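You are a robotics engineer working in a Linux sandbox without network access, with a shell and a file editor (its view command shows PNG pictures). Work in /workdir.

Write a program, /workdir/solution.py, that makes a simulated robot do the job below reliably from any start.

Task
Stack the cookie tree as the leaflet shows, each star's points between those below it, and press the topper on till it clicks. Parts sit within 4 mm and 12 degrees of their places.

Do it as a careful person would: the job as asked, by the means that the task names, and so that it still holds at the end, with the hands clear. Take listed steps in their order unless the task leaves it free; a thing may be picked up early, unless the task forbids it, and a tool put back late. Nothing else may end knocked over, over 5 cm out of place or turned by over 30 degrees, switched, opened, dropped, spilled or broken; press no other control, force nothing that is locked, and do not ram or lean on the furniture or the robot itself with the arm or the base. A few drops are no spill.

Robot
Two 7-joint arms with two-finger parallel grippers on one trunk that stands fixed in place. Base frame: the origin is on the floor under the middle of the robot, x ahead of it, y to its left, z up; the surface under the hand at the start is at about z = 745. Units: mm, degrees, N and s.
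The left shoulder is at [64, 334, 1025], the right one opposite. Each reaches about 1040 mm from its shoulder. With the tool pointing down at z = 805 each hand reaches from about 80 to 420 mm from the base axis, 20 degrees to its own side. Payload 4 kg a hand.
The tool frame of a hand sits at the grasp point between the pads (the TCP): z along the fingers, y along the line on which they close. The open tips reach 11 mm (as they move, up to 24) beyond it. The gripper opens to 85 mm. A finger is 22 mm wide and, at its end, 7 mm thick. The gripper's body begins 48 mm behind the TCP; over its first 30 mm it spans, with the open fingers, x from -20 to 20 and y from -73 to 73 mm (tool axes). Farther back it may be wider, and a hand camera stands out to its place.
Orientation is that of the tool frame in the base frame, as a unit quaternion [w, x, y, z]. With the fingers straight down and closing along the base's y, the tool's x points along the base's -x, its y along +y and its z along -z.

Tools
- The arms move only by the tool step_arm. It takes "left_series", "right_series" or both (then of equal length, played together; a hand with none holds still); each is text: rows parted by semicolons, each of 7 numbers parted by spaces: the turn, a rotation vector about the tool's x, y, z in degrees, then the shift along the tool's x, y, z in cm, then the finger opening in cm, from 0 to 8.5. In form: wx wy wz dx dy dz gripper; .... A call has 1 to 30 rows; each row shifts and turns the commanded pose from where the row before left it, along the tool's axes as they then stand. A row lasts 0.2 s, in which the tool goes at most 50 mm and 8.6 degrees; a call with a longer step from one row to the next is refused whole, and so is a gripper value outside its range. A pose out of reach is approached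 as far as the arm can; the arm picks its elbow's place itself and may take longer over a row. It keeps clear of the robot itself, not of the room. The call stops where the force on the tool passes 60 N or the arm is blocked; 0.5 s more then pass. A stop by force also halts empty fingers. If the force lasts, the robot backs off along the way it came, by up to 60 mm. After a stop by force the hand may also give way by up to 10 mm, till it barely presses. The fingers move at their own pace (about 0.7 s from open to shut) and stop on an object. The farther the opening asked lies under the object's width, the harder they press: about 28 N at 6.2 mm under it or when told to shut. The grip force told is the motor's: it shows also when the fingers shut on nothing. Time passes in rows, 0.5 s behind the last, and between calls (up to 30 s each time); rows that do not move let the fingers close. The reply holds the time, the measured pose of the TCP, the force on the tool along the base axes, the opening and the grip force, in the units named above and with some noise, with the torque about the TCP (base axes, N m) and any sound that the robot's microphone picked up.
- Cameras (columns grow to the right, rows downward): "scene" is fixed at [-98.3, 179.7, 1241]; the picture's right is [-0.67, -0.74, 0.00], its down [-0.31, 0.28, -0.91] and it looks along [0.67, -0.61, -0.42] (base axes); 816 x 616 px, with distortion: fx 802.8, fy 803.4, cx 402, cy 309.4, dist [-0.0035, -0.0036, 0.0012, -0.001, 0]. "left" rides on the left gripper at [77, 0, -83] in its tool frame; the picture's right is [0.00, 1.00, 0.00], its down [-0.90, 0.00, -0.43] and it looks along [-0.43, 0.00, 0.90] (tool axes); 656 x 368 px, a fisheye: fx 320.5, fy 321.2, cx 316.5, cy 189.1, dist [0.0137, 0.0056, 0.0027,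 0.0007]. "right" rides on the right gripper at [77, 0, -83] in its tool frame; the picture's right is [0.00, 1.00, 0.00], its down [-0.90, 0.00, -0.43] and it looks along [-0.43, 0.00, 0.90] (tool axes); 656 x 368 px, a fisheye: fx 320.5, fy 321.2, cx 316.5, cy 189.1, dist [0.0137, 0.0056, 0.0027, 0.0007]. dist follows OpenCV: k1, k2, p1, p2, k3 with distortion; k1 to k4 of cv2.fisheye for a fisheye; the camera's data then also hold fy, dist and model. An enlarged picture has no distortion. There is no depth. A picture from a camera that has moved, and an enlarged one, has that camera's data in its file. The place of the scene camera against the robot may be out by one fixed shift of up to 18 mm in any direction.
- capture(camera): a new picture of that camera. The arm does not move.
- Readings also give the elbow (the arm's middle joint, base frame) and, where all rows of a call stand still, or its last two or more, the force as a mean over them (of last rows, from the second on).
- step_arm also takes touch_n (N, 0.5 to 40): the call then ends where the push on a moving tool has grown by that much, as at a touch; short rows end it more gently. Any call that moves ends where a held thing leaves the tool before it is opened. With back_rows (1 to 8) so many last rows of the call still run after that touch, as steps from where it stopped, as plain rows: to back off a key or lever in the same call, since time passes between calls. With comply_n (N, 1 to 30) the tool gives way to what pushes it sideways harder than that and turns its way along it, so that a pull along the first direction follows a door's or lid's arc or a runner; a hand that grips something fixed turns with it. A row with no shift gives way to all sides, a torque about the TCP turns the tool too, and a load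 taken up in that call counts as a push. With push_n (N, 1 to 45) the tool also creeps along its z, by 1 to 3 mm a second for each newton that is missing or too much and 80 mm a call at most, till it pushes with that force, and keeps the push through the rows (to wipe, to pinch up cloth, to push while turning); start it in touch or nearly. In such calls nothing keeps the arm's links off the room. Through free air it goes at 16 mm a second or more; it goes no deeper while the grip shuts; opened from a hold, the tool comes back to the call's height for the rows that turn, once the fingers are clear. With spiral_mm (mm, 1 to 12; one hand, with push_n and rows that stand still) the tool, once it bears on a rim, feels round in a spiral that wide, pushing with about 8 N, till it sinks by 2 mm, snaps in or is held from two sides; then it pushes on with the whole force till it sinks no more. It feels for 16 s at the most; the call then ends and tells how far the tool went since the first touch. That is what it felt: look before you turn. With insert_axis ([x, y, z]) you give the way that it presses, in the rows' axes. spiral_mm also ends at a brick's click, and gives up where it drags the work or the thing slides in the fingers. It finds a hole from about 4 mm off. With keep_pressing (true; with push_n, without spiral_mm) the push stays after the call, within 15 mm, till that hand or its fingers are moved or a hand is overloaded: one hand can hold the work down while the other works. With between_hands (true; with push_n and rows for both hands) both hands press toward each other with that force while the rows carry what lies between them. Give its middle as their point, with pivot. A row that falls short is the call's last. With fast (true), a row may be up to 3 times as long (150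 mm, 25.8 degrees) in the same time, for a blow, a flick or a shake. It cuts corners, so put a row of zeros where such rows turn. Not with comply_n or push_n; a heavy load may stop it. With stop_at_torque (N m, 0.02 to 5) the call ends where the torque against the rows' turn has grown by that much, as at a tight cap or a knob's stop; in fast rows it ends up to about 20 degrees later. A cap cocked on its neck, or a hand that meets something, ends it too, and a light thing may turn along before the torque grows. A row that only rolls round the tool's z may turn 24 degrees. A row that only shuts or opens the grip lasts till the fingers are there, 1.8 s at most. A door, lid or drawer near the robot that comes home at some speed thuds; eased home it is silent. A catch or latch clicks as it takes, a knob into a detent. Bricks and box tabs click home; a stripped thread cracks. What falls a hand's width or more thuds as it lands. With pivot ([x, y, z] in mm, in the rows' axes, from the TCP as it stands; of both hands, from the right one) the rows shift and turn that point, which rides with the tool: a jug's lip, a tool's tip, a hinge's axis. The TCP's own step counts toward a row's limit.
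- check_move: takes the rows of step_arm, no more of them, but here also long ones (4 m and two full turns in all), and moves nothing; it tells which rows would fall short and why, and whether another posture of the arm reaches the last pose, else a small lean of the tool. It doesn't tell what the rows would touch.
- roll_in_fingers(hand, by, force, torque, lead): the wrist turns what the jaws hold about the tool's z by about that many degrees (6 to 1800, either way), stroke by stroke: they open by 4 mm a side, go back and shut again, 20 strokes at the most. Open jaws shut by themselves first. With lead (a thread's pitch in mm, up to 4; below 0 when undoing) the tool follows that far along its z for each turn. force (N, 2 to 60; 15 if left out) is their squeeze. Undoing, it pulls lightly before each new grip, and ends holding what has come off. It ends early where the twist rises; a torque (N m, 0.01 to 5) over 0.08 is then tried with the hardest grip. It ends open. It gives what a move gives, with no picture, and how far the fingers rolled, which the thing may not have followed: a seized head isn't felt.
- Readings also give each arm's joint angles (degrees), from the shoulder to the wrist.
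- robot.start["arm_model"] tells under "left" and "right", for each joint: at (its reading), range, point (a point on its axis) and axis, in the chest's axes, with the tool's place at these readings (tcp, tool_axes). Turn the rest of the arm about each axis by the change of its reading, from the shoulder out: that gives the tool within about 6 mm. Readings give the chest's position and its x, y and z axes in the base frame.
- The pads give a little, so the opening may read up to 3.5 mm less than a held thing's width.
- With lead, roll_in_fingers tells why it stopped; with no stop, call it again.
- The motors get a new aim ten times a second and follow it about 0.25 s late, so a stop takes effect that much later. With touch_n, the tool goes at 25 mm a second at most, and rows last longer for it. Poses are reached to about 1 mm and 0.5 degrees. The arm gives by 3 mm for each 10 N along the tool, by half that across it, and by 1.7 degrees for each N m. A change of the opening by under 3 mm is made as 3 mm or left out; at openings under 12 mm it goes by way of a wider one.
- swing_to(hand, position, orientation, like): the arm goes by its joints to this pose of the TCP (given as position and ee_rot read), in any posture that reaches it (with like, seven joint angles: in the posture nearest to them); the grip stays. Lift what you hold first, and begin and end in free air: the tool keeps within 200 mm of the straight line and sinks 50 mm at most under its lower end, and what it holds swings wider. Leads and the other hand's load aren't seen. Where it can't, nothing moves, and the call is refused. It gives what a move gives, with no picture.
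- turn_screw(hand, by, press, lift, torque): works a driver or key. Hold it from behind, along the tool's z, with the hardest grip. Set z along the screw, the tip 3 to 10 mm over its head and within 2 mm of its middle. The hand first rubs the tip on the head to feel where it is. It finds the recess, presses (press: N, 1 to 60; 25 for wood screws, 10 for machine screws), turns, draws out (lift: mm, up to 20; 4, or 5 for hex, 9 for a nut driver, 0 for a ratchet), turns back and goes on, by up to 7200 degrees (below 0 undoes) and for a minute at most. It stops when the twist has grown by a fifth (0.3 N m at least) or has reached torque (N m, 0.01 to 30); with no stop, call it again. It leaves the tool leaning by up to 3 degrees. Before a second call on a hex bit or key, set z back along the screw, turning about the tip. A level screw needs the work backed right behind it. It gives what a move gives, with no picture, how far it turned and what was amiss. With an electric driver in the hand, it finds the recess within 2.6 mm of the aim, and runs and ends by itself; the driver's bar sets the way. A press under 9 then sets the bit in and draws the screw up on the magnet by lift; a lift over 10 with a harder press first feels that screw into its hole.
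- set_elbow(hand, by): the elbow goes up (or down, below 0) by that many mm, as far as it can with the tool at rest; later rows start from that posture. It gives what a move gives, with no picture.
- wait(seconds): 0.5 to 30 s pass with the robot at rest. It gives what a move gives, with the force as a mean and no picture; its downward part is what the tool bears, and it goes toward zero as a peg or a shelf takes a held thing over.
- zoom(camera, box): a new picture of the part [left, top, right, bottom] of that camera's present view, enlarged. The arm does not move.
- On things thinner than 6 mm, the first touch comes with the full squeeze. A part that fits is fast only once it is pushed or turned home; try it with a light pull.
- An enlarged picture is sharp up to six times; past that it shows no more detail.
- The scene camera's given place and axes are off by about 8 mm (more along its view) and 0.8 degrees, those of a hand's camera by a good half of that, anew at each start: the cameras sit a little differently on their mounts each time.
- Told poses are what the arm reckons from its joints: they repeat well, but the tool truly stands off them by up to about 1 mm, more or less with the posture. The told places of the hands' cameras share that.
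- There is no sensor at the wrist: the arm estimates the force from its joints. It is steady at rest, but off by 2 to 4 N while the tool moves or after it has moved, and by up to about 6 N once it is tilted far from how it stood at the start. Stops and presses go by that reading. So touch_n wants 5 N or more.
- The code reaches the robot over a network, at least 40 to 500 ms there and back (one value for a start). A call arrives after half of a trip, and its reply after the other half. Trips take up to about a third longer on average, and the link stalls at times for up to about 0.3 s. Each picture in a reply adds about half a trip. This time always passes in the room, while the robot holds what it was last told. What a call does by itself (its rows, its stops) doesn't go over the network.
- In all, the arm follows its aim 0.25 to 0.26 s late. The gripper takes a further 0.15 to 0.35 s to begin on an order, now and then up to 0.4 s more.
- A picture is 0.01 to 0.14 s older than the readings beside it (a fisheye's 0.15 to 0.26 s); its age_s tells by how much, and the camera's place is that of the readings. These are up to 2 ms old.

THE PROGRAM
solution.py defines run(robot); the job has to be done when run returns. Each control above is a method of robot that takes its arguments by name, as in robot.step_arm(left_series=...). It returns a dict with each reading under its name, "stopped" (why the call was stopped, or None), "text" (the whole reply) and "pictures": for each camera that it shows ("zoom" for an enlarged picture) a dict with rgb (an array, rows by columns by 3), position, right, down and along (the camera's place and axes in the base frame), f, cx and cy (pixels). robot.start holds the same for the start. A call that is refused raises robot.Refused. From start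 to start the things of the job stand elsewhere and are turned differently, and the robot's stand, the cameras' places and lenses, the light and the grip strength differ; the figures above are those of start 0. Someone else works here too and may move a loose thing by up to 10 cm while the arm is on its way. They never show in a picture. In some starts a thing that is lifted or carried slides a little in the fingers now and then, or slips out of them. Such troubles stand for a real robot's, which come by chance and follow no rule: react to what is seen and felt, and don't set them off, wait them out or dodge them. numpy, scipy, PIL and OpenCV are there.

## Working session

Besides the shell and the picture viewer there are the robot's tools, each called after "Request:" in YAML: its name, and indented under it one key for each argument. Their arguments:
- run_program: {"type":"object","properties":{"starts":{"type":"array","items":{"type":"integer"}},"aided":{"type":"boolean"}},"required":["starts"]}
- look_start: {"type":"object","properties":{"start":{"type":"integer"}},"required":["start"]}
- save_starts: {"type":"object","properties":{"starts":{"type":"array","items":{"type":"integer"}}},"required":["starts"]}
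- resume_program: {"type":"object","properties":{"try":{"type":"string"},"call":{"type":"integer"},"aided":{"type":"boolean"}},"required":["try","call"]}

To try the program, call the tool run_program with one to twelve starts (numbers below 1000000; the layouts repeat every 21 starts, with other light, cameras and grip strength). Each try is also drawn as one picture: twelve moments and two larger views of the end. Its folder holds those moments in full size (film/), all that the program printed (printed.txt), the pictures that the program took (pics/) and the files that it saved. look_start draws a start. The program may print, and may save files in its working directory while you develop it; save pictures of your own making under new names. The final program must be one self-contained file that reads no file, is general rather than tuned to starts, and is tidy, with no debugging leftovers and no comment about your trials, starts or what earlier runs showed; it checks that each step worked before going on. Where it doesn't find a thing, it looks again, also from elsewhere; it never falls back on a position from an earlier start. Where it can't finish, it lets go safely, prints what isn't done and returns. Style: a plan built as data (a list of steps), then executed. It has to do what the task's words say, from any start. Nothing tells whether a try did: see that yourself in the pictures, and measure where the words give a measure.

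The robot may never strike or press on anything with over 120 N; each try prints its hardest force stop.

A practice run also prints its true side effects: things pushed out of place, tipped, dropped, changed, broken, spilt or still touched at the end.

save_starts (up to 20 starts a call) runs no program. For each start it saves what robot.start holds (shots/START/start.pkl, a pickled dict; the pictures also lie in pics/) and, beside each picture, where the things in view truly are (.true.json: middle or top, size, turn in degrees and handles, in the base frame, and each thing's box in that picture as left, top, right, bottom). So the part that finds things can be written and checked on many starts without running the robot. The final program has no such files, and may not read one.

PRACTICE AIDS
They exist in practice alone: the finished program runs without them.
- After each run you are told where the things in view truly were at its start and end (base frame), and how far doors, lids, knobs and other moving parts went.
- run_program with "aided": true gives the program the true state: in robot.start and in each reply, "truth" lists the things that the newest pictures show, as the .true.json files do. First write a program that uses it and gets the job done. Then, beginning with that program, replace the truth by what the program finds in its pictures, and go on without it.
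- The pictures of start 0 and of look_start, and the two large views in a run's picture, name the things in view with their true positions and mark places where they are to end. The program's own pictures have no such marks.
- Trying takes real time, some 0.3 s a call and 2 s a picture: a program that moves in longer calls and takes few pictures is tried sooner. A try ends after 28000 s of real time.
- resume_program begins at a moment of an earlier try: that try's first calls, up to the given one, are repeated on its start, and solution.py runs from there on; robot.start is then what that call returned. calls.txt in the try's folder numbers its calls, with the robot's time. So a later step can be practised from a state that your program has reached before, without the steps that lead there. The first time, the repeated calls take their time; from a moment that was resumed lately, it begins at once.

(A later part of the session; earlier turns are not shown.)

```bash
cd /workdir && cat src/a_geometry.py src/b_shapes.py
```

```text
"""Stacks the cookie tree with the right arm, guided by that hand's camera.

Lengths are in mm, angles in degrees, forces in N. A pose is a 4 x 4 matrix in the base frame.
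"""
from collections import namedtuple
from dataclasses import dataclass
from functools import cached_property, lru_cache
from itertools import cycle

import cv2
import numpy as np
from scipy.ndimage import gaussian_filter1d, maximum_filter1d
from scipy.spatial.transform import Rotation

# ---------------------------------------------------------------- poses

X, Y, UP = np.eye(3)
inverse, length = np.linalg.inv, np.linalg.norm


def unit(vectors):
    return vectors / (length(vectors, axis=-1, keepdims=True) + 1e-12)


def wrap(angle, period=360):
    return (angle + period / 2) % period - period / 2


def turn(vector):
    return Rotation.from_rotvec(np.asarray(vector, float), degrees=True).as_matrix()


def turn_vector(axes):
    return Rotation.from_matrix(axes).as_rotvec(degrees=True)


def bearing(vector):
    return np.degrees(np.arctan2(vector[1], vector[0]))


def heading(angle):
    return turn(UP * angle)[:, 0]


def pose(position=(0, 0, 0), axes=np.eye(3)):
    frame = np.eye(4)
    frame[:3, :3], frame[:3, 3] = axes, position
    return frame


def upright(position, yaw=0):
    return pose(position, turn(UP * yaw))


def placed(frame, points):
    return np.asarray(points, float) @ frame[:3, :3].T + frame[:3, 3]


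def shifted(frame, shift):
    return pose(frame[:3, 3] + shift, frame[:3, :3])


def nudged(frame, step, axes=np.eye(3)):
    """The frame shifted by step[:3] and turned about its origin by step[3:], both along axes."""
    return pose(frame[:3, 3] + axes @ step[:3], turn(axes @ step[3:]) @ frame[:3, :3])


def blend(first, second, share):
    way = np.append(second[:3, 3] - first[:3, 3], turn_vector(second[:3, :3] @ first[:3, :3].T))
    return nudged(first, share * way)


def raised(frame, height):
    """The frame lifted to the height, unless it is higher already."""
    return shifted(frame, UP * max(0, height - frame[2, 3]))


def apart(first, second):
    return length(first[:3, 3] - second[:3, 3])


def lean(frame):
    return np.degrees(np.arccos(np.clip(frame[2, 2], -1, 1)))


def yaw_of(frame):
    return bearing(frame[:3, 1]) - 90


def pointing(azimuth, tilt):
    """Tool axes with the fingers tilted toward azimuth and the camera behind them."""
    return turn(UP * azimuth) @ turn(Y * (180 - tilt))


def grid(*ranges):
    return np.stack(np.meshgrid(*ranges, indexing='ij'), -1).reshape(-1, len(ranges)).astype(float)


def circle(radius, height, count=60):
    angles = np.arange(count) * 2 * np.pi / count
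    return np.column_stack([radius * np.cos(angles), radius * np.sin(angles), np.full(count, height)])


def lathed(*profile):
    return np.vstack([circle(radius, height) for radius, height in profile])


def box_points(middle, half, gap=6):
    """Points all over the faces of a box."""
    points = grid(*[np.linspace(-1, 1, int(2 * side / gap) + 2) for side in half])
    return points[abs(points).max(1) == 1] * half + middle


# ---------------------------------------------------------------- shapes of the things

TABLE = 745.
BOARD_HALF = np.array([135., 130., 5.])
RISER_RADIUS, RISER_HEIGHT = 14., 6.
STAND_RADIUS, STAND_HEIGHT, DOWEL_LENGTH = 70., 22., 152.
LEAFLET_WIDTH, LEAFLET_HEIGHT, LEAFLET_LEAN = 420., 297., 28.
TIP_HEIGHT = TABLE + STAND_HEIGHT + DOWEL_LENGTH


def silhouette(solids, eye, count):
    """Points and tangents of the outer contour of a union of convex solids, seen from `eye`."""
    along = unit(np.vstack(solids).mean(0) - eye)
    aside = unit(np.cross(along, np.eye(3)[abs(along).argmin()]))
    basis = np.array([aside, np.cross(along, aside)]).T

    def flat(points):
        return (points - eye) @ basis / ((points - eye) @ along)[:, None] * length(eye)

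    hulls = [solid[cv2.convexHull(flat(solid).astype(np.float32), returnPoints=False)[:, 0]] for solid in solids]
    sides = [np.roll(flat(hull), -1, 0) - flat(hull) for hull in hulls]
    gap = sum(length(side, axis=1).sum() for side in sides) / count
    contours = []
    for index, (hull, side) in enumerate(zip(hulls, sides)):
        ends = np.append(0, np.cumsum(length(side, axis=1)))
        marks = np.interp(np.arange(gap / 2, ends[-1], gap), ends, np.arange(len(ends)))
        corner = marks.astype(int)
        edges = (np.roll(hull, -1, 0) - hull)[corner]
        points = hull[corner] + edges * (marks - corner)[:, None]
        outside = flat(points) + .4 * unit(side[corner])[:, ::-1] * [1, -1]
        free = np.ones(len(points), bool)
        for other in set(range(len(hulls))) - {index}:
            offsets = outside[:, None] - flat(hulls[other])
            free &= (sides[other][:, 0] * offsets[..., 1] < sides[other][:, 1] * offsets[..., 0]).any(1)
        contours.append(np.hstack([points, unit(edges)])[free])
    return np.hsplit(np.vstack(contours), 2)


def rim(radius, height, count):
    points = circle(radius, height, count)
    return points, unit(np.cross(UP, points))


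def line(start, end, count):
    return np.linspace(start, end, count), np.tile(unit(np.subtract(end, start)), (count, 1))


def joined(*outlines):
    return [np.vstack(part) for part in zip(*outlines)]


class Shape:
    """A thing made of convex solids, known by its silhouette. `marks` are further shapes on it."""
    channel, marks, soft = 'colour', (), False

    def __init__(self, *solids, detail=140):
        self.solids, self.detail = solids, detail

    def outline(self, eye):
        return silhouette(self.solids, eye, self.detail)


class Icing:
    """The green top of a star cookie; the origin is the middle of the cookie's underside."""
    channel, soft = 'green', True
    TOP, FOOT, HOLE = 11.0, 10.15, 5.2
    PEARL = lathed((2.1, 11), (1.9, 11.8), (1, 12.6))[::3]

    def __init__(self, apex, notch, pearls):
        middles = circle(pearls, 0, 6)
        self.marks = [Shape(*[self.PEARL + middle for middle in middles], detail=200)]
        corners = circle(1, 0, 12) * np.tile([apex, notch], 6)[:, None]
        sides = np.roll(corners, -1, 0) - corners
        shares = np.linspace(.1, .9, 12)
        points = (corners[:, None] + sides[:, None] * shares[:, None]).reshape(-1, 3)
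        clear = (length(points[:, None] - middles, axis=2).min(1) > 3.8) & (length(points, axis=1) < apex - 5)
        self.points, self.tangents = points[clear], np.repeat(unit(sides), len(shares), 0)[clear]

    def outline(self, eye):
        hole, around = rim(self.HOLE, 0, 12)
        points, tangents = joined((self.points, self.tangents), (hole, -around))
        facing = (np.cross(tangents, UP) * (eye - points)).sum(1) > 0
        return points + np.where(facing, self.FOOT, self.TOP)[:, None] * UP, -tangents


class Mint(Shape):
    """A ring with rounded rims; the origin is its middle."""
    RADIUS, HEIGHT, ROUND, HOLE = 12.49, 12.0, 2.0, 4.9

    def __init__(self):
        quarter = np.radians([0, 30, 60, 90])
        radii = self.RADIUS - self.ROUND * (1 - np.cos(quarter))
        heights = self.HEIGHT / 2 - self.ROUND * (1 - np.sin(quarter))
        super().__init__(lathed(*zip(radii, heights), *zip(radii, -heights)))

    def outline(self, eye):
        """The silhouette and, of the face that is turned to the eye, the near lip of the hole."""
        side = np.sign(eye[2])
        steep = np.arctan2(abs(eye[2]) - self.HEIGHT / 2, length(eye[:2]))
        points, tangents = rim(self.HOLE + self.ROUND * (1 - np.sin(steep)),
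                               side * (self.HEIGHT / 2 - self.ROUND * (1 - np.cos(steep))), 60)
        near = (points[:, :2] @ unit(eye[:2]) > (2 if steep < 1.2 else -9)) & (steep > .2)
        return joined(super().outline(eye), (points[near], tangents[near]))


def spike(count, apex, notch, blunt):
    """The corners of one blunted point of a star."""
    foot = notch * heading(180 / count)[:2]
    half = np.array([foot, [apex, 0] + (foot - [apex, 0]) * blunt / (apex - foot[0])])
    return np.vstack([half, half[::-1] * [1, -1]])


def all_round(count, points):
    return [placed(upright((0, 0, 0), 360 * k / count), points) for k in range(count)]


def prism(corners, *layers):
    """A solid between the corners and the axis, built of layers (height, how far drawn in)."""
    inward = np.array([[.9, .7], [1.6, .3], [1.6, -.3], [.9, -.7]])
    return np.vstack([np.insert(np.vstack([corners - inward * inset, [0, 0]]), 2, height, 1) for height, inset in layers])


class Cookie(Shape):
    """A star cookie without its icing; the origin is the middle of its underside."""
    THICKNESS = 9.8

    def __init__(self, radius):
        corners = spike(6, 1.02 * radius + 2, .466 * radius + 2, .02 * radius + 3.8)
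        super().__init__(*all_round(6, prism(corners, (0, 0), (self.THICKNESS, 0))), detail=200)
        flanks = [line(start, end, 10) for points in all_round(6, np.insert(corners, 2, 0, 1)) for start, end in (points[:2], points[2:])]
        self.inner = joined(rim(5, 0, 24), *[(points[1:-1], tangents[1:-1]) for points, tangents in flanks])

    def outline(self, eye):
        """The silhouette and, if the underside shows, its edges."""
        return joined(super().outline(eye), *[self.inner] * int(eye[2] < 0))


def topper_shape():
    """A star in the x-z plane on a round socket; the origin is the middle of the socket's mouth."""
    stood = pose(UP * 31.25, np.array([UP, X, Y]).T)
    star = all_round(5, prism(spike(5, 21, 10.15, .57), (-5, 1.4), (-4.2, 0), (4.2, 0), (5, 1.4)))
    socket = lathed((9.6, 0), (10.1, .5), (10.1, 16), (7, 20))
    return Shape(socket, *[placed(stood, solid) for solid in star], detail=360)


class Dowel(Shape):
    """The tip and the sides of the top `shown` mm of the dowel; the origin is the tip."""

    def __init__(self, shown):
        super().__init__(lathed((2.03, 0), (4.02, -4), (4.02, -shown)))
        self.shown = shown

    def outline(self, eye):
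        points, tangents = super().outline(eye)
        above_cut = points[:, 2] > .01 - self.shown
        return points[above_cut], tangents[above_cut]


class Lines:
    """A thing known by edges that show from any side."""
    channel, marks, soft = 'colour', (), False

    def __init__(self, *outlines):
        self.points, self.tangents = joined(*outlines)

    def outline(self, eye):
        return self.points, self.tangents


CORNERS = grid([-1, 1], [-1, 1], [-1, 1])
BOARD = Shape(CORNERS * BOARD_HALF)
RISER = lathed((RISER_RADIUS, 0), (RISER_RADIUS, RISER_HEIGHT))
STAND_SOLIDS = [lathed((4, 0), (4, -DOWEL_LENGTH)), lathed((STAND_RADIUS, 0), (STAND_RADIUS, STAND_HEIGHT)) - UP * (TIP_HEIGHT - TABLE)]
STAND = Lines(rim(STAND_RADIUS - 1, -DOWEL_LENGTH, 40), line(UP * -140, UP * -5, 10))
LEAFLET = Lines(line((0, -205, 0), (0, 205, 0), 24),
                *[line((0, y, 5), (0, y, 200), 12) for y in (-LEAFLET_WIDTH / 2, LEAFLET_WIDTH / 2)])
LEAFLET_STRIPS = [CORNERS * [3, LEAFLET_WIDTH / 2, 5] + UP * height for height in np.arange(5, LEAFLET_HEIGHT, 10)]


# ---------------------------------------------------------------- the hand, and the parts that it takes

WIDE_OPEN, FINGER_GAP = 85., 15.
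GRAZING = .17
HAND_BLOCKS = [((0, 0, -63), (22, 75, 15)), ((-43, 0, -105), (13, 18, 22)),
               ((80, 0, -104), (12, 15, 21)), ((85, 0, -114), (19, 15, 8)), ((59, 0, -158), (24, 48, 16))]

Grip = namedtuple('Grip', 'hand width squeeze cost stacks', defaults=[True])


@dataclass(eq=False)
class Kind:
    name: str
    shape: object    # what it is best measured by
    body: Shape
    radius: float
    foot: float      # height of the origin above the underside
    height: float    # what it adds to the tree
    rests: list      # ways in which it may lie on a spot
    falls: list      # further ways, once it has fallen
    turns: list      # turns that leave it looking the same
    grips: list

    def seen_as(self, frame, *eyes):
        """The shape to look for: its best one, unless that is an icing turned away or seen nearly edge-on."""
        steepness = unit(placed(inverse(frame), eyes) - UP * Icing.TOP)[:, 2].min()
        return self.shape if steepness > GRAZING else self.body


@dataclass(eq=False)
class Part:
    kind: Kind
    frame: np.ndarray

    @property
    def solids(self):
        return [placed(self.frame, solid) for solid in self.kind.body.solids]

    @property
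    def points(self):
        return np.vstack(self.solids)

    @property
    def middle(self):
        return (self.points.min(0) + self.points.max(0)) / 2

    @property
    def bottom(self):
        return self.points[:, 2].min()


@dataclass(eq=False)
class Hold(Part):
    """A part in the fingers: its frame is in the tool's axes, and `stretch` is how the grip deforms it."""
    grip: Grip
    stretch: tuple = (0, 0, 0)


def finger_reach(opening):
    """How far the finger tips stand out beyond the TCP."""
    return 24 - .935 * (57.15 - np.sqrt(57.15 ** 2 - (opening / 2 - 5.1) ** 2))


def finger_blocks(opening):
    """Middle and half size, in the tool frame, of both pads and of the links behind them."""
    tip, inner = finger_reach(opening), opening / 2
    blocks = [((0, inner + 3.8, tip - 19), (11, 3.6, 19)), ((0, inner + 14, tip - 42), (14, 9, 28)),
              ((0, inner / 2 + 14, -58), (20, inner / 2 + 14, 12))]
    return [(np.multiply(middle, (1, side, 1)), np.array(half)) for middle, half in blocks for side in (-1, 1)]


@lru_cache
def hand_points(*openings):
    """Points over the whole hand, in the tool frame, with the fingers at each of the openings."""
    points = [box_points(*block) for block in HAND_BLOCKS]
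    points.append(lathed(*[(42, height) for height in range(-78, -310, -8)]))
    for opening in openings:
        fingers = np.vstack([box_points(*block, gap=4) for block in finger_blocks(opening)])
        rounded = (abs(fingers[:, 0]) > 10.9) & (fingers[:, 2] > finger_reach(opening) - .1)
        points.append(fingers - rounded[:, None] * np.sign(fingers) * [1.5, 0, 1.5])
    return np.vstack(points)


def pinch(point, tilt, width, inset=(0, 0)):
    """The hand's pose that has the point between its pads, so far inside their lowest corners (across, along)."""
    axes = pointing(0, tilt)
    return pose(point - axes @ [11 - inset[0], 0, finger_reach(width) - inset[1]], axes)


def mirrored(grips):
    """The grips with the camera on the far side: they reach farther out, but the camera would meet the dowel."""
    return [grip._replace(hand=grip.hand @ upright((0, 0, 0), 180), stacks=False) for grip in grips]


def laid(body, axes):
    """The pose in these axes in which the body rests on the origin."""
    points = np.vstack(body.solids) @ axes.T
    return pose(-np.append((points.min(0) + points.max(0))[:2] / 2, points[:, 2].min()), axes)


def star_kind(name, radius):
    """A star is held by two neighbouring points, which leaves its hole free for the dowel.

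    The further grips take one that has fallen, to lay it down afresh.
    """
    apex, notch, pearls, width = .989 * radius - .42, .466 * radius - .24, .7085 * radius + 2.82, radius + 2.6
    body, flip = Cookie(radius), pose(UP * Cookie.THICKNESS, turn(X * 180))
    tips, between = (-.866 * radius, 0, 5.5), upright((0, 0, 0), 30)
    grips = [Grip(between @ pinch(tips, 20, width, (6.07, 2.05)), width, 7, 0)]
    grips += [Grip(side @ between @ pinch(tips, tilt, width, inset), width, 7, cost, stacks=False)
              for side, cost in ((np.eye(4), 1), (flip, 0))
              for tilt, inset in ((40, (4, 2)), (47, (3.5, 2)), (70, (8, 5)), (90, (11, 7)))]
    attitudes = np.vstack([grid([0], [0], range(0, 60, 6)), grid(range(0, 360, 60), [14], range(0, 60, 10)),
                           grid(range(0, 360, 30), [28], range(0, 60, 10)), grid(range(0, 360, 20), [45, 62, 76], [30]),
                           grid(range(0, 180, 12), [90], [30])])
    return Kind(f'{name} star', Icing(apex, notch, pearls), body, radius, 0, 10.8,
                rests=[upright((0, 0, 0), yaw) for yaw in range(0, 60, 6)],
                falls=[laid(body, turn(UP * yaw) @ turn(Y * (tilt + over)) @ turn(UP * spin))
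                       for yaw, tilt, spin in attitudes for over in (0, 180)],
                turns=[upright((0, 0, 0), yaw) for yaw in range(0, 360, 60)], grips=grips + mirrored(grips[:3]))


def mint_kind():
    """A mint is held across its middle, with the hand leaning back from the dowel."""
    def grips(*tilts):
        return [Grip(pinch(((2.2 - (6 - lift) * np.cos(np.radians(tilt))) / np.sin(np.radians(tilt)), 0, lift - 6), tilt, 25),
                     25, 8, abs(tilt - 38) / 8 + 2 * (lift > 2)) for tilt in tilts for lift in (1.5, 3.5)]

    shape = Mint()
    leaning = [pose(UP * 12, turn(UP * yaw) @ turn(Y * tilt)) for tilt in (30, 48, 68) for yaw in range(0, 360, 24)]
    standing = [pose(UP * 12.5, turn(UP * yaw) @ turn(Y * 90)) for yaw in range(0, 180, 18)]
    return Kind('mint', shape, shape, 12.5, 6, 12, rests=[pose(UP * 6), *leaning, *standing], falls=[],
                turns=[pose(axes=turn(X * flip) @ turn(UP * yaw)) for flip in (0, 180) for yaw in range(0, 360, 5)],
                grips=grips(22, 30, 38, 44, 50, 62, 75, 90) + mirrored(grips(38, 50, 62)))


def topper_kind():
    """The topper is held from above by the flat faces of its star.

    Further grips, on the faces or the side points, take one that is far out or has fallen, to stand it up afresh.
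    Those by its two ends only bring it out into the open.
    """
    shape = topper_shape()
    faces = [Grip(pinch((-11, 0, 24), 0, 10), 10, 8, 0)]
    faces += [Grip(pinch(UP * 34, tilt, 10, (11, 6)), 10, 8, cost, stacks=False) for tilt, cost in ((32, 0), (-60, 3))]
    holds = [(90, 35, (11, 7), 2)] + [(spin, *hold) for spin in (84, 96) for hold in (
        (-62, (4, 2), 0), (-90, (11, 2.5), 2), (90, (11, 2.5), 8), (-132, (18, 2), 10), (132, (4, 2), 10))]
    points = [Grip(upright(UP * 37.6, spin) @ pinch(np.zeros(3), tilt, 39, inset), 39, 7, cost, stacks=False)
              for spin, tilt, inset, cost in holds]
    ends = [Grip(upright(UP * 26, spin) @ pose(axes=turn(X * 90)) @ pinch(np.zeros(3), 0, 52, (inset, 1.5)), 52, 7, 18, stacks=False)
            for spin in range(0, 180, 15) for inset in (1.5, 20.5)]
    attitudes = np.vstack([grid(range(0, 360, 4), [98], [0]), grid(range(0, 360, 10), (82, 98, 116), (-27, 0, 27)),
                           grid(range(0, 360, 6), (75, 144), [90]), grid(range(0, 360, 10), (62, 90), (65, 90, 115))])
    return Kind('topper', shape, shape, 28, 0, 52, rests=[upright((0, 0, 0), yaw) for yaw in range(0, 180, 12)],
                falls=[laid(shape, turn(UP * yaw) @ turn(X * tilt) @ turn(UP * spin)) for yaw, tilt, spin in attitudes],
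                turns=[upright((0, 0, 0), yaw) for yaw in (0, 180)], grips=faces + points + ends + mirrored([faces[1], points[0], *ends]))


STARS = [star_kind(name, radius) for name, radius in
         (('giant', 62.5), ('large', 55), ('broad', 47.5), ('medium', 40), ('small', 32.5), ('tiny', 26))]
MINT, TOPPER = mint_kind(), topper_kind()
STACK = [kind for star in STARS for kind in (star, MINT)] + [TOPPER]
```

```bash
cd /workdir && cat src/f_scene.py
```

```text
# ---------------------------------------------------------------- what stands where, and room for the hand

SAFE_HEIGHT, HOVER = TIP_HEIGHT + 20, 80
MARGINS = {12: 0, 7: 1, 4: 2.5, 2: 5}
SHUT = Grip(None, 0, 0, 0)


class Relief:
    """The height of what stands on each square mm of the table, everything widened by a margin."""
    CORNER, SIZE = np.array([0, -1400]), np.array([1200, 1900])

    def __init__(self, solids, margin):
        self.heights = np.full(self.SIZE[::-1], TABLE, np.float32)
        for solid in sorted(solids, key=lambda solid: solid[:, 2].max()):
            hull, top = cv2.convexHull(self.cells(solid)), float(solid[:, 2].max())
            cv2.fillConvexPoly(self.heights, hull, top)
            cv2.polylines(self.heights, [hull], True, top, 2 * margin)

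    def cells(self, points):
        return (points[:, :2] - self.CORNER).round().clip(0, self.SIZE - 1).astype(np.int32)

    def under(self, points):
        columns, rows = self.cells(points).T
        return self.heights[rows, columns]

    def room(self, points):
        """How far the points could sink before one of them touches something."""
        return (points[:, 2] - self.under(points)).min()

    def hides(self, point, eye):
        return self.room(point + unit(eye - point) * np.arange(0, length(eye - point), 2)[:, None]) < 0


class Scene:
    """The fixtures, the parts stacked so far and the loose parts, as they were last seen."""

    def __init__(self):
        self.tip = self.leaflet = None
        self.boards, self.risers, self.loose, self.tree = [], [], [], []

    @property
    def stacked_height(self):
        return sum(part.kind.height for part in self.tree)

    def seat(self, kind, yaw):
        """Where a part of this kind comes to lie as the next one on the dowel."""
        return upright(self.tip + UP * (self.stacked_height + kind.foot - DOWEL_LENGTH), yaw)

    def seat_yaws(self, kind):
        """Stars go between the points below. For the others this puts the fingers where there is room."""
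        stars = [yaw_of(part.frame) for part in self.tree if part.kind.radius > MINT.radius]
        if not stars:
            first = yaw_of(self.leaflet) + 90
        elif kind is TOPPER:
            first = stars[0]
        else:
            first = stars[-1] + (0 if kind is MINT else 30)
        return first + np.arange(0, 360, 60)

    def missing(self, kinds):
        """Those of the kinds of which a part is neither on the tree nor known to lie about."""
        known = [part.kind for part in self.tree + self.loose]
        return [kind for kind in kinds if known.count(kind) < STACK.count(kind)]

    def add(self, part):
        """Notes a loose part, and the riser that it must lie on if it is a star clear of its board."""
        if all(apart(part.frame, other.frame) > 11 for other in self.loose + self.tree):
            gap = part.bottom - self.relief(1).under(part.middle[None])[0]
            if part.kind in STARS and lean(part.frame) < 1 and abs(gap - RISER_HEIGHT) < 3:
                self.risers.append(RISER + np.append(part.frame[:2, 3], TABLE + 2 * BOARD_HALF[2]))
            sunk = -gap if gap > -3 or gap > -7 and lean(part.frame) < 4 else TABLE - part.bottom
            part.frame = shifted(part.frame, UP * max(sunk, 0))
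            self.loose.append(part)

    def move_tree(self, tip):
        for part in self.tree:
            part.frame = shifted(part.frame, tip - self.tip)
        self.tip = tip

    def solids(self, without=None):
        """All that is known to be on the table, but for the boards and risers."""
        solids = [solid for part in self.tree + self.loose if part is not without for solid in part.solids]
        if self.tip is not None:
            solids += [solid + self.tip for solid in STAND_SOLIDS] + [placed(self.leaflet, strip) for strip in LEAFLET_STRIPS]
        return solids

    def relief(self, margin, without=None):
        return Relief([placed(board, BOARD.solids[0]) for board in self.boards] + self.risers + self.solids(without), margin)

    def free_spots(self, radius):
        """Points of the table and the boards with level ground and nothing standing on it within the radius."""
        bare, wide = self.relief(1), self.relief(int(radius) + 20)
        spots = grid(range(380, 700, 30), range(-880, -100, 30), [0])
        spots[:, 2] = [bare.under(spot + circle(.6 * radius + 8, 0, 12)).min() for spot in spots]
        return spots[wide.under(spots) < np.minimum(spots[:, 2] + 1, TABLE + 12)]


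def awkwardness(spots):
    """The cost of a spot's being nearer or farther than suits the arm best."""
    return abs(length(spots - SHOULDER, axis=-1) - 550) / 30


def ranked(options):
    """Those of the options (cost, ...) that are possible, the cheapest first."""
    return sorted((option for option in options if option[0] < np.inf), key=lambda option: option[0])


class Planner:
    """Rates poses of the hand by the room around it and by the strain on the arm."""

    def __init__(self, scene, without=None):
        self.scene, self.reliefs = scene, {margin: scene.relief(margin, without) for margin in MARGINS}

    def cost(self, hand, grip):
        """Infinite unless the hand can come down to this pose from above and work its fingers there."""
        if hand[2, 2] > -.3:
            return np.inf
        top = lifted(shifted(hand, UP * HOVER), SAFE_HEIGHT + 50)
        effort, roll = max(strain(hand), strain(top)), posture(hand).roll
        if effort > MOST_STRAIN or abs(posture(top).roll - roll) > 75:
            return np.inf
        points = placed(hand, hand_points(grip.width, grip.width + FINGER_GAP))
        crowding = next((cost for margin, cost in MARGINS.items() if self.reliefs[margin].room(points) > .7), np.inf)
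        return crowding + 3 * effort + 20 * (effort > 1) + abs(wrap(roll + 120)) / 100

    def placings(self, kind, grip, held):
        """The ways (cost, seat) to put the part, held so, on the tree."""
        seats = [self.scene.seat(kind, yaw) for yaw in self.scene.seat_yaws(kind) if grip.stacks]
        return ranked((self.cost(seat @ inverse(held), grip), seat) for seat in seats)


def laying(hold):
    """The poses of the hand that lay the held part on the origin, the right way up.

    Where the wrist cannot tilt that far, the part is stood on its edge and laid over, swivelling in the fingers.
    """
    axis = hold.frame[:3, 2]
    levels = wrap(np.degrees(np.arctan2(-axis[0], -axis[2])) + np.array([0, 180 * (hold.kind is MINT)]))
    tilt, level = min(zip(levels.clip(-70, 40), levels), key=lambda pair: abs(pair[0] - pair[1]))
    hand, width = pose(axes=pointing(0, tilt)), hold.grip.width
    points, lowest = placed(hand, hold.points), placed(hand, hand_points(width, width + FINGER_GAP))[:, 2].min()
    edge, pads = points[points[:, 2].argmin()], placed(hand, UP * (finger_reach(width) - 4))
    foot = edge + turn(Y * (tilt - level)) @ (points.mean(0) - edge)
    foot[2] = min(edge[2] + .5, lowest - 1)
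    first, *arc = [shifted(hand, turn(Y * angle) @ (pads - edge) + edge - pads - foot) for angle in np.linspace(0, tilt - level, 15)]
    return [first] + [step for step in arc if step[2, 3] + lowest > 3]


def grasps(scene, kind, eye, tried):
    """The ways (cost, part, its frame as the grip needs it, grip) to take a part of this kind.

    The camera, at `eye` on the hand, should see the part, and the hand should not come as it did in `tried`.
    """
    planner, options = Planner(scene), []
    costs = [min([cost for cost, _ in planner.placings(kind, grip, inverse(grip.hand))], default=50)
             for grip in kind.grips]
    for part in [part for part in scene.loose if part.kind is kind]:
        planner, itself = Planner(scene, without=part), Relief(part.solids, 1)
        sights = part.middle + circle(kind.radius / 2, 5, 4)
        for frame in [part.frame @ symmetry for symmetry in kind.turns]:
            for grip, placing in zip(kind.grips, costs):
                hand = frame @ grip.hand
                cost = planner.cost(hand, grip)
                if cost < np.inf and itself.room(placed(hand, hand_points(grip.width + FINGER_GAP))) > 0:
                    hidden = sum(planner.reliefs[2].hides(point, placed(hand, eye)) for point in sights)
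                    again = sum(apart(hand, old) < 25 and abs(swing_between(old, hand)) < 45 for old in tried)
                    options.append((cost + grip.cost + placing + 3 * hidden + 20 * again, part, frame, grip))
    return ranked(options)


def shoves(scene, part):
    """The ways (cost, pose of the shut hand beside the part, shift) to push it toward open ground."""
    before, after, ground = Planner(scene), Planner(scene, without=part), scene.relief(0, without=part)
    spots, options = scene.free_spots(part.kind.radius), []
    for angle, lift in grid(range(0, 360, 30), (2.5, 7.5, 12.5)):
        ahead, upper = heading(angle), part.points[part.points[:, 2] > part.bottom + lift + 4]
        rooms = [ground.room(part.points + ahead * travel) for travel in range(0, 51, 10)]
        if not len(upper) or min(rooms) < min(rooms[0], 0) - 1.5:
            continue
        middle = (upper.min(0) + upper.max(0)) / 2
        behind = np.append((middle - ahead * (((middle - upper) @ ahead).max() + 20))[:2], part.bottom + lift)
        rest = (length((spots - part.middle - ahead * 45)[:, :2], axis=1) / 5 + 2 * awkwardness(spots)).min(initial=500)
        for azimuth, tilt in grid(angle + np.array([-120, -90, -60, 60, 90, 120]), (0, 20, 40, 55)):
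            hand = upright(behind, azimuth) @ pinch(UP * 11 * np.sin(np.radians(tilt)), tilt, 0, (11, 0))
            cost = before.cost(hand, SHUT)
            if cost < np.inf:
                cost += sum(after.cost(shifted(hand, ahead * travel), SHUT) for travel in (20, 40, 60)) / 3
                options.append((cost + rest + lift / 5, hand, ahead * 60))
    return ranked(options)
```

```bash
cd /workdir && cat src/g_job.py
```

```text
# ---------------------------------------------------------------- the job

PARKED = pose((350, 330, 1100), pointing(0, 0))
HIGH_AND_NEAR = pose((370, -450, 1100), pointing(45, 0))
SURVEY = [pose(position, pointing(azimuth, tilt)) for position, azimuth, tilt in (
    ((370, -450, 1020), 5, 0), ((370, -790, 1020), 0, 0), ((580, -760, 1040), 0, 18),
    ((610, -450, 1040), 10, 15), ((590, -110, 1040), 35, 15), ((380, -120, 1020), 50, 0))]
CALIBRATION = [(40, (0, 0, 130)), (40, (10, 55, 70)), (40, (10, -55, 70)), (40, (50, 0, 70)),
               (130, (20, 0, 80)), (220, (20, 0, 80))]
SEARCHES = [(STARS, green_spots), ([TOPPER], gold_spots), *[([kind], odd_spots) for kind in (MINT, *STARS)]]


class Job:
    def __init__(self, robot):
        self.left, self.arm = Arm(robot, 'left'), Arm(robot, 'right')
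        self.camera, self.scene = Camera(self.arm), Scene()
        self.hold = self.overview = None
        self.surveys, self.tried, self.blanks, self.clicked = 0, [], {}, False

    # ---- getting about

    def body(self):
        """Points of the hand and of what it holds, in the tool frame."""
        return np.vstack([hand_points(self.arm.grip), *(self.hold.solids if self.hold else [])])

    def route(self, goal):
        """The ways up, across and down to the goal; with a detour if the wrist needs one.

        The way across leads above the dowel. Far out it is only as high as the arm gets, or as the things below need.
        """
        start, relief, body = self.arm.aim, self.scene.relief(15), self.body()
        near = apart(start, goal) < 130 and abs(swing_between(start, goal)) < 15
        stride, twist = (25, 6) if self.hold else (40, 8)
        for knots in ([start, goal], [start, eased(start), eased(goal), goal]):
            steps = through([lifted(knot, TABLE if near else SAFE_HEIGHT + 20) for knot in knots], stride, twist)
            floors = maximum_filter1d([step[2, 3] - relief.room(placed(step, body)) + 10 for step in steps], 3)
            droop = max(step[2, 3] - placed(step, body)[:, 2].min() for step in steps)
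            height = max(floors.max(), droop + (TABLE if near else SAFE_HEIGHT))
            steps = [raised(lifted(step, height), floor) for step, floor in zip(steps, floors)]
            if near or max(map(strain, steps)) <= max(1, strain(steps[0]), strain(steps[-1])):
                break
        across = [step for leg in zip(steps, steps[1:]) for step in way(*leg, stride=1.2 * stride, twist=twist + .5)]
        return way(start, steps[0], stride=stride), across, way(steps[-1], goal, stride=20)

    def cross(self, goal):
        """Goes up and across to the goal, and gives the way down that remains."""
        up, across, down = self.route(goal)
        self.arm.move(*up, up[-1], *across)
        return down if apart(across[-1], goal) > .5 else []

    def travel(self, goal):
        down = self.cross(goal)
        if self.arm.turned_over:
            self.cross(HIGH_AND_NEAR)
            self.arm.turn_back()
            down = self.cross(goal)
        if down:
            self.arm.move(*down, touch_n=8)

    def can_reach(self, goal):
        return self.arm.reaches([step for leg in self.route(goal) for step in leg])

    def rise(self):
        lowest = placed(self.arm.aim, self.body())[:, 2].min()
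        self.arm.follow(way(self.arm.aim, shifted(self.arm.aim, UP * max(0, SAFE_HEIGHT + 20 - lowest)), stride=12))

    def park_left_arm(self):
        above = raised(self.left.aim, 1060)
        self.left.move(*way(self.left.aim, above), *way(above, PARKED))

    # ---- finding the things

    def survey(self):
        """Wide pictures of the whole table, each time from slightly other places; they show the fixtures."""
        offset = heading(130 * self.surveys) * min(self.surveys, 1) * 25
        self.surveys += 1
        views = []
        for hand in SURVEY:
            self.travel(shifted(hand, offset))
            views.append(self.camera.capture())
        self.find_fixtures(views)
        return views

    def find_fixtures(self, views):
        scene = self.scene
        stand, leaflet = find_stand(views, scene.tip if scene.tree else None), find_leaflet(views)
        if scene.tip is None and min(stand.support, leaflet.support) < .25:
            raise Trouble('the stand or the leaflet was not found')
        if leaflet.support >= .25:
            scene.leaflet = leaflet.frame
        if stand.support >= .25 and not (scene.tree and apart(stand.frame, pose(scene.tip)) < 12):
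            scene.move_tree(stand.frame[:3, 3])
        scene.boards = [board.frame for board in find_boards(views) if board.support > .25]

    def calibrate_camera(self):
        """Looks at the giant star from six sides to learn how the camera sits on the hand.

        That takes the star to lie on its riser. If it does not, the dowel's height shows by how much.
        """
        views, giant = self.survey(), STARS[0]
        spots = green_spots(views, self.scene.solids(), giant.radius)
        if not spots:
            raise Trouble('no star was found')
        middle, close_ups = spots[0] - UP * 11, []
        self.scene.loose = [Part(giant, pose(middle))]
        for azimuth, offset in CALIBRATION:
            azimuth += bearing(middle - SHOULDER)
            hand = pose(placed(upright(middle + UP * 5, azimuth), offset), pointing(azimuth, 0))
            self.travel(shifted(hand, UP * max(0, 15 - self.scene.relief(30).room(placed(hand, self.body())))))
            close_ups.append(self.camera.zoom(middle + circle(giant.radius, 11, 12), 18))
        self.scene.loose = []
        rough = locate(giant.shape, [shifted(rest, middle) for rest in giant.rests], close_ups[:1], 25).frame
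        correction = calibrate(giant.shape, upright([*rough[:2, 3], middle[2]], yaw_of(rough)), close_ups)
        if correction is None:
            raise Trouble('the pictures of the giant star do not agree')
        self.correct_camera(correction, views)
        error = self.sight_dowel(self.vantage(self.scene.tip))[0][2] - TIP_HEIGHT
        if abs(error) > 2.5:
            self.correct_camera(shifted(correction, self.camera.told_mount[2, :3] * error), views)

    def correct_camera(self, correction, views):
        self.camera.correction, self.overview = correction, views
        for view in views:
            view.camera = view.told @ correction
        self.find_fixtures(views)

    def vantage(self, point):
        """A pose of the hand above everything that shows the point well; after each survey another one."""
        relief, body, options = self.scene.relief(45), self.body(), []
        for azimuth, tilt in grid(range(20, 350, 25), (0, 15, 30)):
            hand = self.camera.facing(point, pointing(azimuth + bearing(point - SHOULDER), tilt), 100)
            sight = placed(hand, self.camera.eye) - point
            hand = shifted(hand, sight * max(.9, (SAFE_HEIGHT + 1 - placed(hand, body)[:, 2].min()) / sight[2]))
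            eye = placed(hand, self.camera.eye)
            effort = max(strain(shifted(hand, hand[:3, 1] * side)) for side in (-35, 35))
            if effort < 1 and relief.room(placed(hand, body)) > 15:
                hidden = relief.hides(point + unit(eye - point) * 70, eye)
                novelty = np.cos(np.radians(azimuth - 110 * self.surveys)) * (self.surveys > 1)
                options.append((effort + tilt / 18 + abs(swing_between(self.arm.aim, hand)) / 150 + 5 * hidden - novelty, hand))
        return min(options, key=lambda option: option[0], default=(0, None))[1]

    def pair_of_views(self, hand, points, margin):
        """Enlarged pictures of the points from both sides of this pose of the hand."""
        if hand is None:
            raise Trouble('the camera cannot get there')
        views = []
        for place in sorted((shifted(hand, hand[:3, 1] * side) for side in (-35, 35)), key=lambda place: apart(place, self.arm.aim)):
            self.travel(place)
            views.append(self.camera.zoom(points, margin))
        return views

    def inspect(self, ground, kinds):
        """Looks closely at a spot, and gives the part that lies on it if it is of one of the kinds."""
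        size = max(kind.radius for kind in kinds)
        hand = self.vantage(ground + UP * size / 2)
        if hand is None:
            return None
        return identify(kinds, ground, self.pair_of_views(hand, ground + lathed((size, 0), (size / 2, 1.6 * size)), 22))

    def map_table(self):
        """Finds all loose parts. Those that still show where they were need no second look."""
        scene, views = self.scene, self.overview or self.survey()
        known, scene.loose, self.overview = scene.loose, [], None
        for kinds, spots_in in SEARCHES:
            if not scene.missing(kinds):
                continue
            masks = scene.solids() + (scene.risers if spots_in is odd_spots else [])
            spots, misses_left = spots_in(views, masks, max(kind.radius for kind in kinds))[:15], 4
            blanks = self.blanks.setdefault((spots_in, kinds[0]), [])
            for part in known:
                if part.kind in scene.missing(kinds) and any(length((part.middle - spot)[:2]) < 14 for spot in spots):
                    scene.add(part)
            for spot in sorted(spots, key=lambda spot: sum(length(spot - blank) < 20 for blank in blanks) // 2):
                taken = any(length((part.middle - spot)[:2]) < part.kind.radius + 5 for part in scene.loose)
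                if scene.missing(kinds) and misses_left and not taken:
                    part = self.inspect(np.append(spot[:2], scene.relief(1).under(spot[None])), scene.missing(kinds))
                    if part:
                        scene.add(part)
                    else:
                        misses_left -= 1
                        blanks.append(spot)

    def find_parts(self):
        for _ in range(2):
            if self.scene.missing(STACK):
                self.map_table()

    def find_again(self, level):
        """Looks for the part of this level on the dowel, where it may have slid down, and then on the table."""
        scene, kind = self.scene, STACK[level]
        seat = scene.seat(kind, 0)
        part = self.inspect(seat[:3, 3] - UP * kind.foot, [kind]) if scene.missing([kind]) else None
        if part is None or apart(part.frame, seat) > 5 or lean(part.frame) > 8:
            self.map_table()
        elif kind is MINT or self.clicked or kind in STARS and abs(wrap(yaw_of(part.frame) - scene.seat_yaws(kind)[0], 60)) < 5:
            scene.tree.append(Part(kind, scene.seat(kind, yaw_of(part.frame))))
        else:
            scene.loose.append(part)

    def look_at(self, kind, frame, margin):
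        return self.camera.zoom(Part(kind, frame).points, margin)

    def follow_up(self, kind, frame, views, reach):
        """The pose of a part that the newest of the views must show near `frame`."""
        shape = kind.seen_as(frame, *[view.eye for view in views])
        fit = refine(shape, slide(shape, frame, views[-1], reach).frame, views, [2, 2, 1.5, 2, 2, 4], reaches=FAR)
        if fit.support < (CLEAR_SIGHT if shape is kind.shape else FAIR_SIGHT):
            raise Trouble(f'the {kind.name} is not where it was')
        return settled(shape, fit, views).frame

    def sight_dowel(self, hand):
        """The dowel's tip as seen from beside this pose of the hand, and the line of sight to it."""
        tip, shown = self.scene.tip, min(40, DOWEL_LENGTH - self.scene.stacked_height - 4)
        views = self.pair_of_views(hand, tip - np.outer([0, shown], UP), 16)
        guesses = [pose(tip + offset) for offset in sorted(grid(*[range(-16, 17, 4)] * 2, [0]), key=length)]
        fit = locate(Dowel(shown), guesses, views, 3, tilt=0)
        if fit.support < CLEAR_SIGHT:
            raise Trouble('the dowel is not where it was')
        return fit.frame[:3, 3], fit.frame[:3, 3] - (views[0].eye + views[1].eye) / 2

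    def find_dowel(self, hand):
        tip, sight = self.sight_dowel(hand)
        if abs(tip[2] - TIP_HEIGHT) > 4:
            raise Trouble('the tip of the dowel was not found')
        self.scene.move_tree(tip + sight / sight[2] * (TIP_HEIGHT - tip[2]) / 2)

    # ---- taking a part

    def choose_grasp(self, kind):
        for _, part, frame, grip in grasps(self.scene, kind, self.camera.eye, self.tried)[:12]:
            self.tried.append(frame @ grip.hand)
            if self.can_reach(frame @ grip.hand):
                return part, frame, grip
        if any(self.push_clear(part) for part in self.scene.loose if part.kind is kind):
            raise Trouble(f'the {kind.name} had to be pushed into the open')
        raise Trouble(f'no {kind.name} was found that the hand can take')

    def push_clear(self, part):
        """Pushes the part toward open ground with the shut fingers, and tells whether there was a way to."""
        for _, hand, shift in shoves(self.scene, part)[:12]:
            if self.can_reach(hand):
                self.arm.grip = 0
                self.travel(hand)
                self.scene.loose.remove(part)
                self.arm.feel(shifted(hand, shift), force=9, stride=5)
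                return True
        return False

    def pick(self, kind):
        part, frame, grip = self.choose_grasp(kind)
        self.arm.grip = grip.width + FINGER_GAP
        hand, relief = frame @ grip.hand, self.scene.relief(15)
        self.scene.loose.remove(part)
        self.travel(max((shifted(hand, UP * HOVER + hand[:3, 1] * side) for side in (-30, 30, 0)),
                        key=lambda place: min(relief.room(placed(place, self.body())), 20) - strain(place) + apart(place, hand)))
        views = [self.look_at(kind, frame, 14)]
        frame = self.follow_up(kind, frame, views, 10)
        self.arm.glide(shifted(frame @ grip.hand, UP * HOVER))
        if self.arm.feel(shifted(frame @ grip.hand, UP * 6), force=6):
            raise Trouble(f'the hand met something on its way to the {kind.name}')
        views.append(self.look_at(kind, frame, 8))
        frame = self.follow_up(kind, frame, views, 4)
        self.arm.feel(frame @ grip.hand, force=6, stride=3)
        self.arm.set_grip(grip.width - grip.squeeze)
        self.hold = Hold(kind, inverse(self.arm.hand) @ frame, grip)
        self.gauge(frame)
        self.arm.glide(shifted(self.arm.aim, UP * 20), stride=7)
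        self.check_hold()
        self.tried = []

    def gauge(self, frame):
        """Learns how the grip deforms the part, while it still lies where it was measured."""
        hold, view = self.hold, self.look_at(self.hold.kind, frame, 8)
        spread = [.3, 1, .3, .5, .5, 2] if lean(frame) < 1 else [.7, 1, .7, 3, 3, 3]
        fit = refine(hold.kind.seen_as(frame, view.eye), frame, [view], spread, view.hand[:3, :3], (3, *FAR), give=(3, 3, 4))
        if fit.support > FAIR_SIGHT:
            hold.frame, hold.stretch = inverse(view.hand) @ fit.frame, fit.stretch

    def lost_hold(self):
        return abs(self.arm.opening - self.hold.grip.width) > 4.5

    def check_hold(self):
        """Measures how the part sits in the fingers now, and gives its pose."""
        hold, kind = self.hold, self.hold.kind
        if self.lost_hold():
            raise Trouble(f'the {kind.name} is not in the fingers')
        view = self.look_at(kind, self.arm.hand @ hold.frame, 12)
        expected = view.hand @ hold.frame

        def fitted(guess, spread, reaches):
            shape = kind.seen_as(guess, view.eye)
            return refine(shape, guess, [view], spread, view.hand[:3, :3], reaches, hold.stretch, (0, 0, 0))

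        fit = fitted(expected, [1, 1, 1, 1, 1.5, 1], NEAR)
        if fit.support < .68:
            pads = view.hand @ pose(UP * (finger_reach(hold.grip.width) - 8))
            pivoted = [pads @ pose(axes=turn(Y * angle)) @ inverse(pads) @ expected for angle in range(-50, 51, 5)]
            slid = [slide(kind.seen_as(guess, view.eye), guess, view, 10, level=False) for guess in pivoted]
            other = best(fitted(guess.frame, [3, 2, 3, 2, 6, 2], FAR) for guess in sorted(slid, key=lambda fit: fit.support)[-5:])
            fit = other if other.support > fit.support + .15 else fit
        if fit.support < FAIR_SIGHT:
            raise Trouble(f'the {kind.name} has moved too far in the fingers')
        if apart(fit.frame, expected) > 1.2 or lean(inverse(expected) @ fit.frame) > 2:
            hold.frame = inverse(view.hand) @ fit.frame
        return view.hand @ hold.frame

    # ---- putting it on the tree

    def over(self, seat, height):
        """The hand's pose that holds the part in line with its seat, its underside so high above the tip."""
        position = self.scene.tip + UP * (height + self.hold.kind.foot)
        return pose(position, seat[:3, :3]) @ inverse(self.hold.frame)

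    def lookout(self, seat):
        """The pose over the seat from which the dowel is measured."""
        low = self.over(seat, 20)
        return lifted(low, low[2, 3] + 40)

    def height_of(self, frame):
        return frame[2, 3] - self.hold.kind.foot - self.scene.tip[2]

    def put_on_dowel(self, lower):
        """Lines the part up over the dowel and has it lowered, afresh if it shifts or catches. Gives its seat."""
        hold = self.hold
        for _ in range(4):
            placings = Planner(self.scene).placings(hold.kind, hold.grip, hold.frame)
            seat = next((seat for _, seat in placings if self.can_reach(self.lookout(seat))), None)
            if seat is None or hold.kind.seen_as(hold.frame, self.camera.eye) is not hold.kind.shape:
                raise Trouble(f'the {hold.kind.name} cannot go on the dowel as it is held')
            self.find_dowel(self.lookout(seat))
            if self.line_up(seat) and lower(seat):
                return seat
            self.rise()
            self.check_hold()
        raise Trouble(f'the {hold.kind.name} does not go down the dowel')

    def line_up(self, seat):
        """Brings the part to just above the tip, and tells whether there is still room for the hand below."""
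        self.check_hold()
        self.arm.glide(self.over(seat, 18))
        self.arm.home_in(self.over(seat, 10))
        self.check_hold()
        self.arm.home_in(self.over(seat, 3))
        return Planner(self.scene).cost(seat @ inverse(self.hold.frame), self.hold.grip) < np.inf

    def thread(self, seat):
        """Lowers the part down the dowel in stages, and tells whether it got to its seat."""
        bottom = self.scene.stacked_height + .5 - DOWEL_LENGTH
        for height in [*np.linspace(-13, bottom, int((-13 - bottom) / 60) + 2), bottom]:
            self.arm.feel(self.over(seat, height), force=6, stride=4)
            now = self.check_hold()
            if self.height_of(now) < bottom + 2 and lean(now) < 8:
                return True
            if self.height_of(now) > -10 or lean(now) > 6:
                return False
        return False

    def press_home(self, seat):
        """Presses the topper on, and tells whether it clicked or, failing that, withstands a light pull."""
        self.arm.sounds = ''
        self.arm.feel(self.over(seat, -16), force=6, stride=2)
        now = self.check_hold()
        if self.height_of(now) > -9 or lean(now) > 6:
            return False
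        for force in (24, 32):
            if not self.clicked:
                self.arm.press(force)
                self.clicked = 'snap' in self.arm.sounds or 'click' in self.arm.sounds
        self.clicked = self.clicked or self.arm.feel(shifted(self.arm.aim, UP * 5), force=5, stride=1)
        return self.clicked

    def release(self):
        self.arm.set_grip(max(self.hold.grip.width, self.arm.opening) + FINGER_GAP)
        self.hold = None
        self.arm.glide(shifted(self.arm.aim, UP * 12 - self.arm.aim[:3, 2] * 25), stride=10)

    def confirm_seated(self, kind, yaw):
        seat = self.scene.seat(kind, yaw)
        view = self.look_at(kind, seat, 10)
        fit = refine(kind.shape, slide(kind.shape, seat, view, 3).frame, [view], [1, 1, 1, 1, 1, 5])
        askew = kind in STARS and abs(wrap(yaw_of(fit.frame) - yaw)) > 5
        if fit.support < FAIR_SIGHT or apart(fit.frame, seat) > 4 or lean(fit.frame) > 6 or askew:
            raise Trouble(f'the {kind.name} is not on its seat')
        self.scene.tree.append(Part(kind, self.scene.seat(kind, yaw_of(fit.frame))))

    def stack(self, level):
        kind = STACK[level]
        if len(self.scene.tree) == level:
            self.pick(kind)
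            seat = self.put_on_dowel(self.press_home if kind is TOPPER else self.thread)
            self.release()
            self.confirm_seated(kind, yaw_of(seat))

    # ---- after trouble

    def set_down(self):
        """Lays what the hand holds on a free and level patch."""
        hold, scene, options = self.hold, self.scene, []
        planner, path = Planner(scene), laying(hold)
        for spot in scene.free_spots(hold.kind.radius):
            for azimuth in range(0, 360, 30):
                hands = [upright(spot, azimuth) @ step for step in path]
                cost = planner.cost(hands[0], hold.grip) + planner.cost(hands[-1], hold.grip)
                options.append((cost + awkwardness(spot), hands))
        hands = next((hands for _, hands in ranked(options)[:12] if self.can_reach(hands[0])), None)
        if hands is None:
            raise Trouble(f'there is no room to lay the {hold.kind.name} down')
        self.travel(shifted(hands[0], UP * 30))
        self.arm.feel(hands[0], force=6, stride=4)
        self.arm.follow([shifted(self.arm.aim, (hand - hands[0])[:3, 3]) for hand in hands], touch_n=12)
        self.release()

    def free_hand(self):
        """Brings the hand, empty and open, above everything."""
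        if self.hold and (self.clicked or self.lost_hold()):
            self.release()
        self.rise()
        if self.hold:
            self.set_down()
            self.rise()
        self.arm.set_grip(WIDE_OPEN)

    def clear_hands(self):
        self.free_hand()
        self.travel(SURVEY[0])


# ---------------------------------------------------------------- the plan

Step = namedtuple('Step', 'what action arguments before_retry', defaults=[(), None])

PLAN = [
    Step('park the left arm', Job.park_left_arm),
    Step('calibrate the camera', Job.calibrate_camera),
    Step('find the parts', Job.find_parts),
    *[Step(f'put on part {level + 1}, the {kind.name}', Job.stack, (level,), Job.find_again) for level, kind in enumerate(STACK)],
    Step('clear the hands', Job.clear_hands),
]
TRIES = 10


def carry_out(job, step, troubles):
    for attempt in range(TRIES):
        try:
            if attempt:
                job.free_hand()
                if step.before_retry:
                    step.before_retry(job, *step.arguments)
            step.action(job, *step.arguments)
            return True
        except troubles as trouble:
            print(f'{step.what}: {trouble}')
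    return False


def run(robot):
    job, troubles = Job(robot), (Trouble, robot.Refused)
    for number, step in enumerate(PLAN):
        if not carry_out(job, step, troubles):
            carry_out(job, PLAN[-1], troubles)
            print('Not done:', '; '.join(step.what for step in PLAN[number:-1]))
            return
    print('The cookie tree is done.')
```

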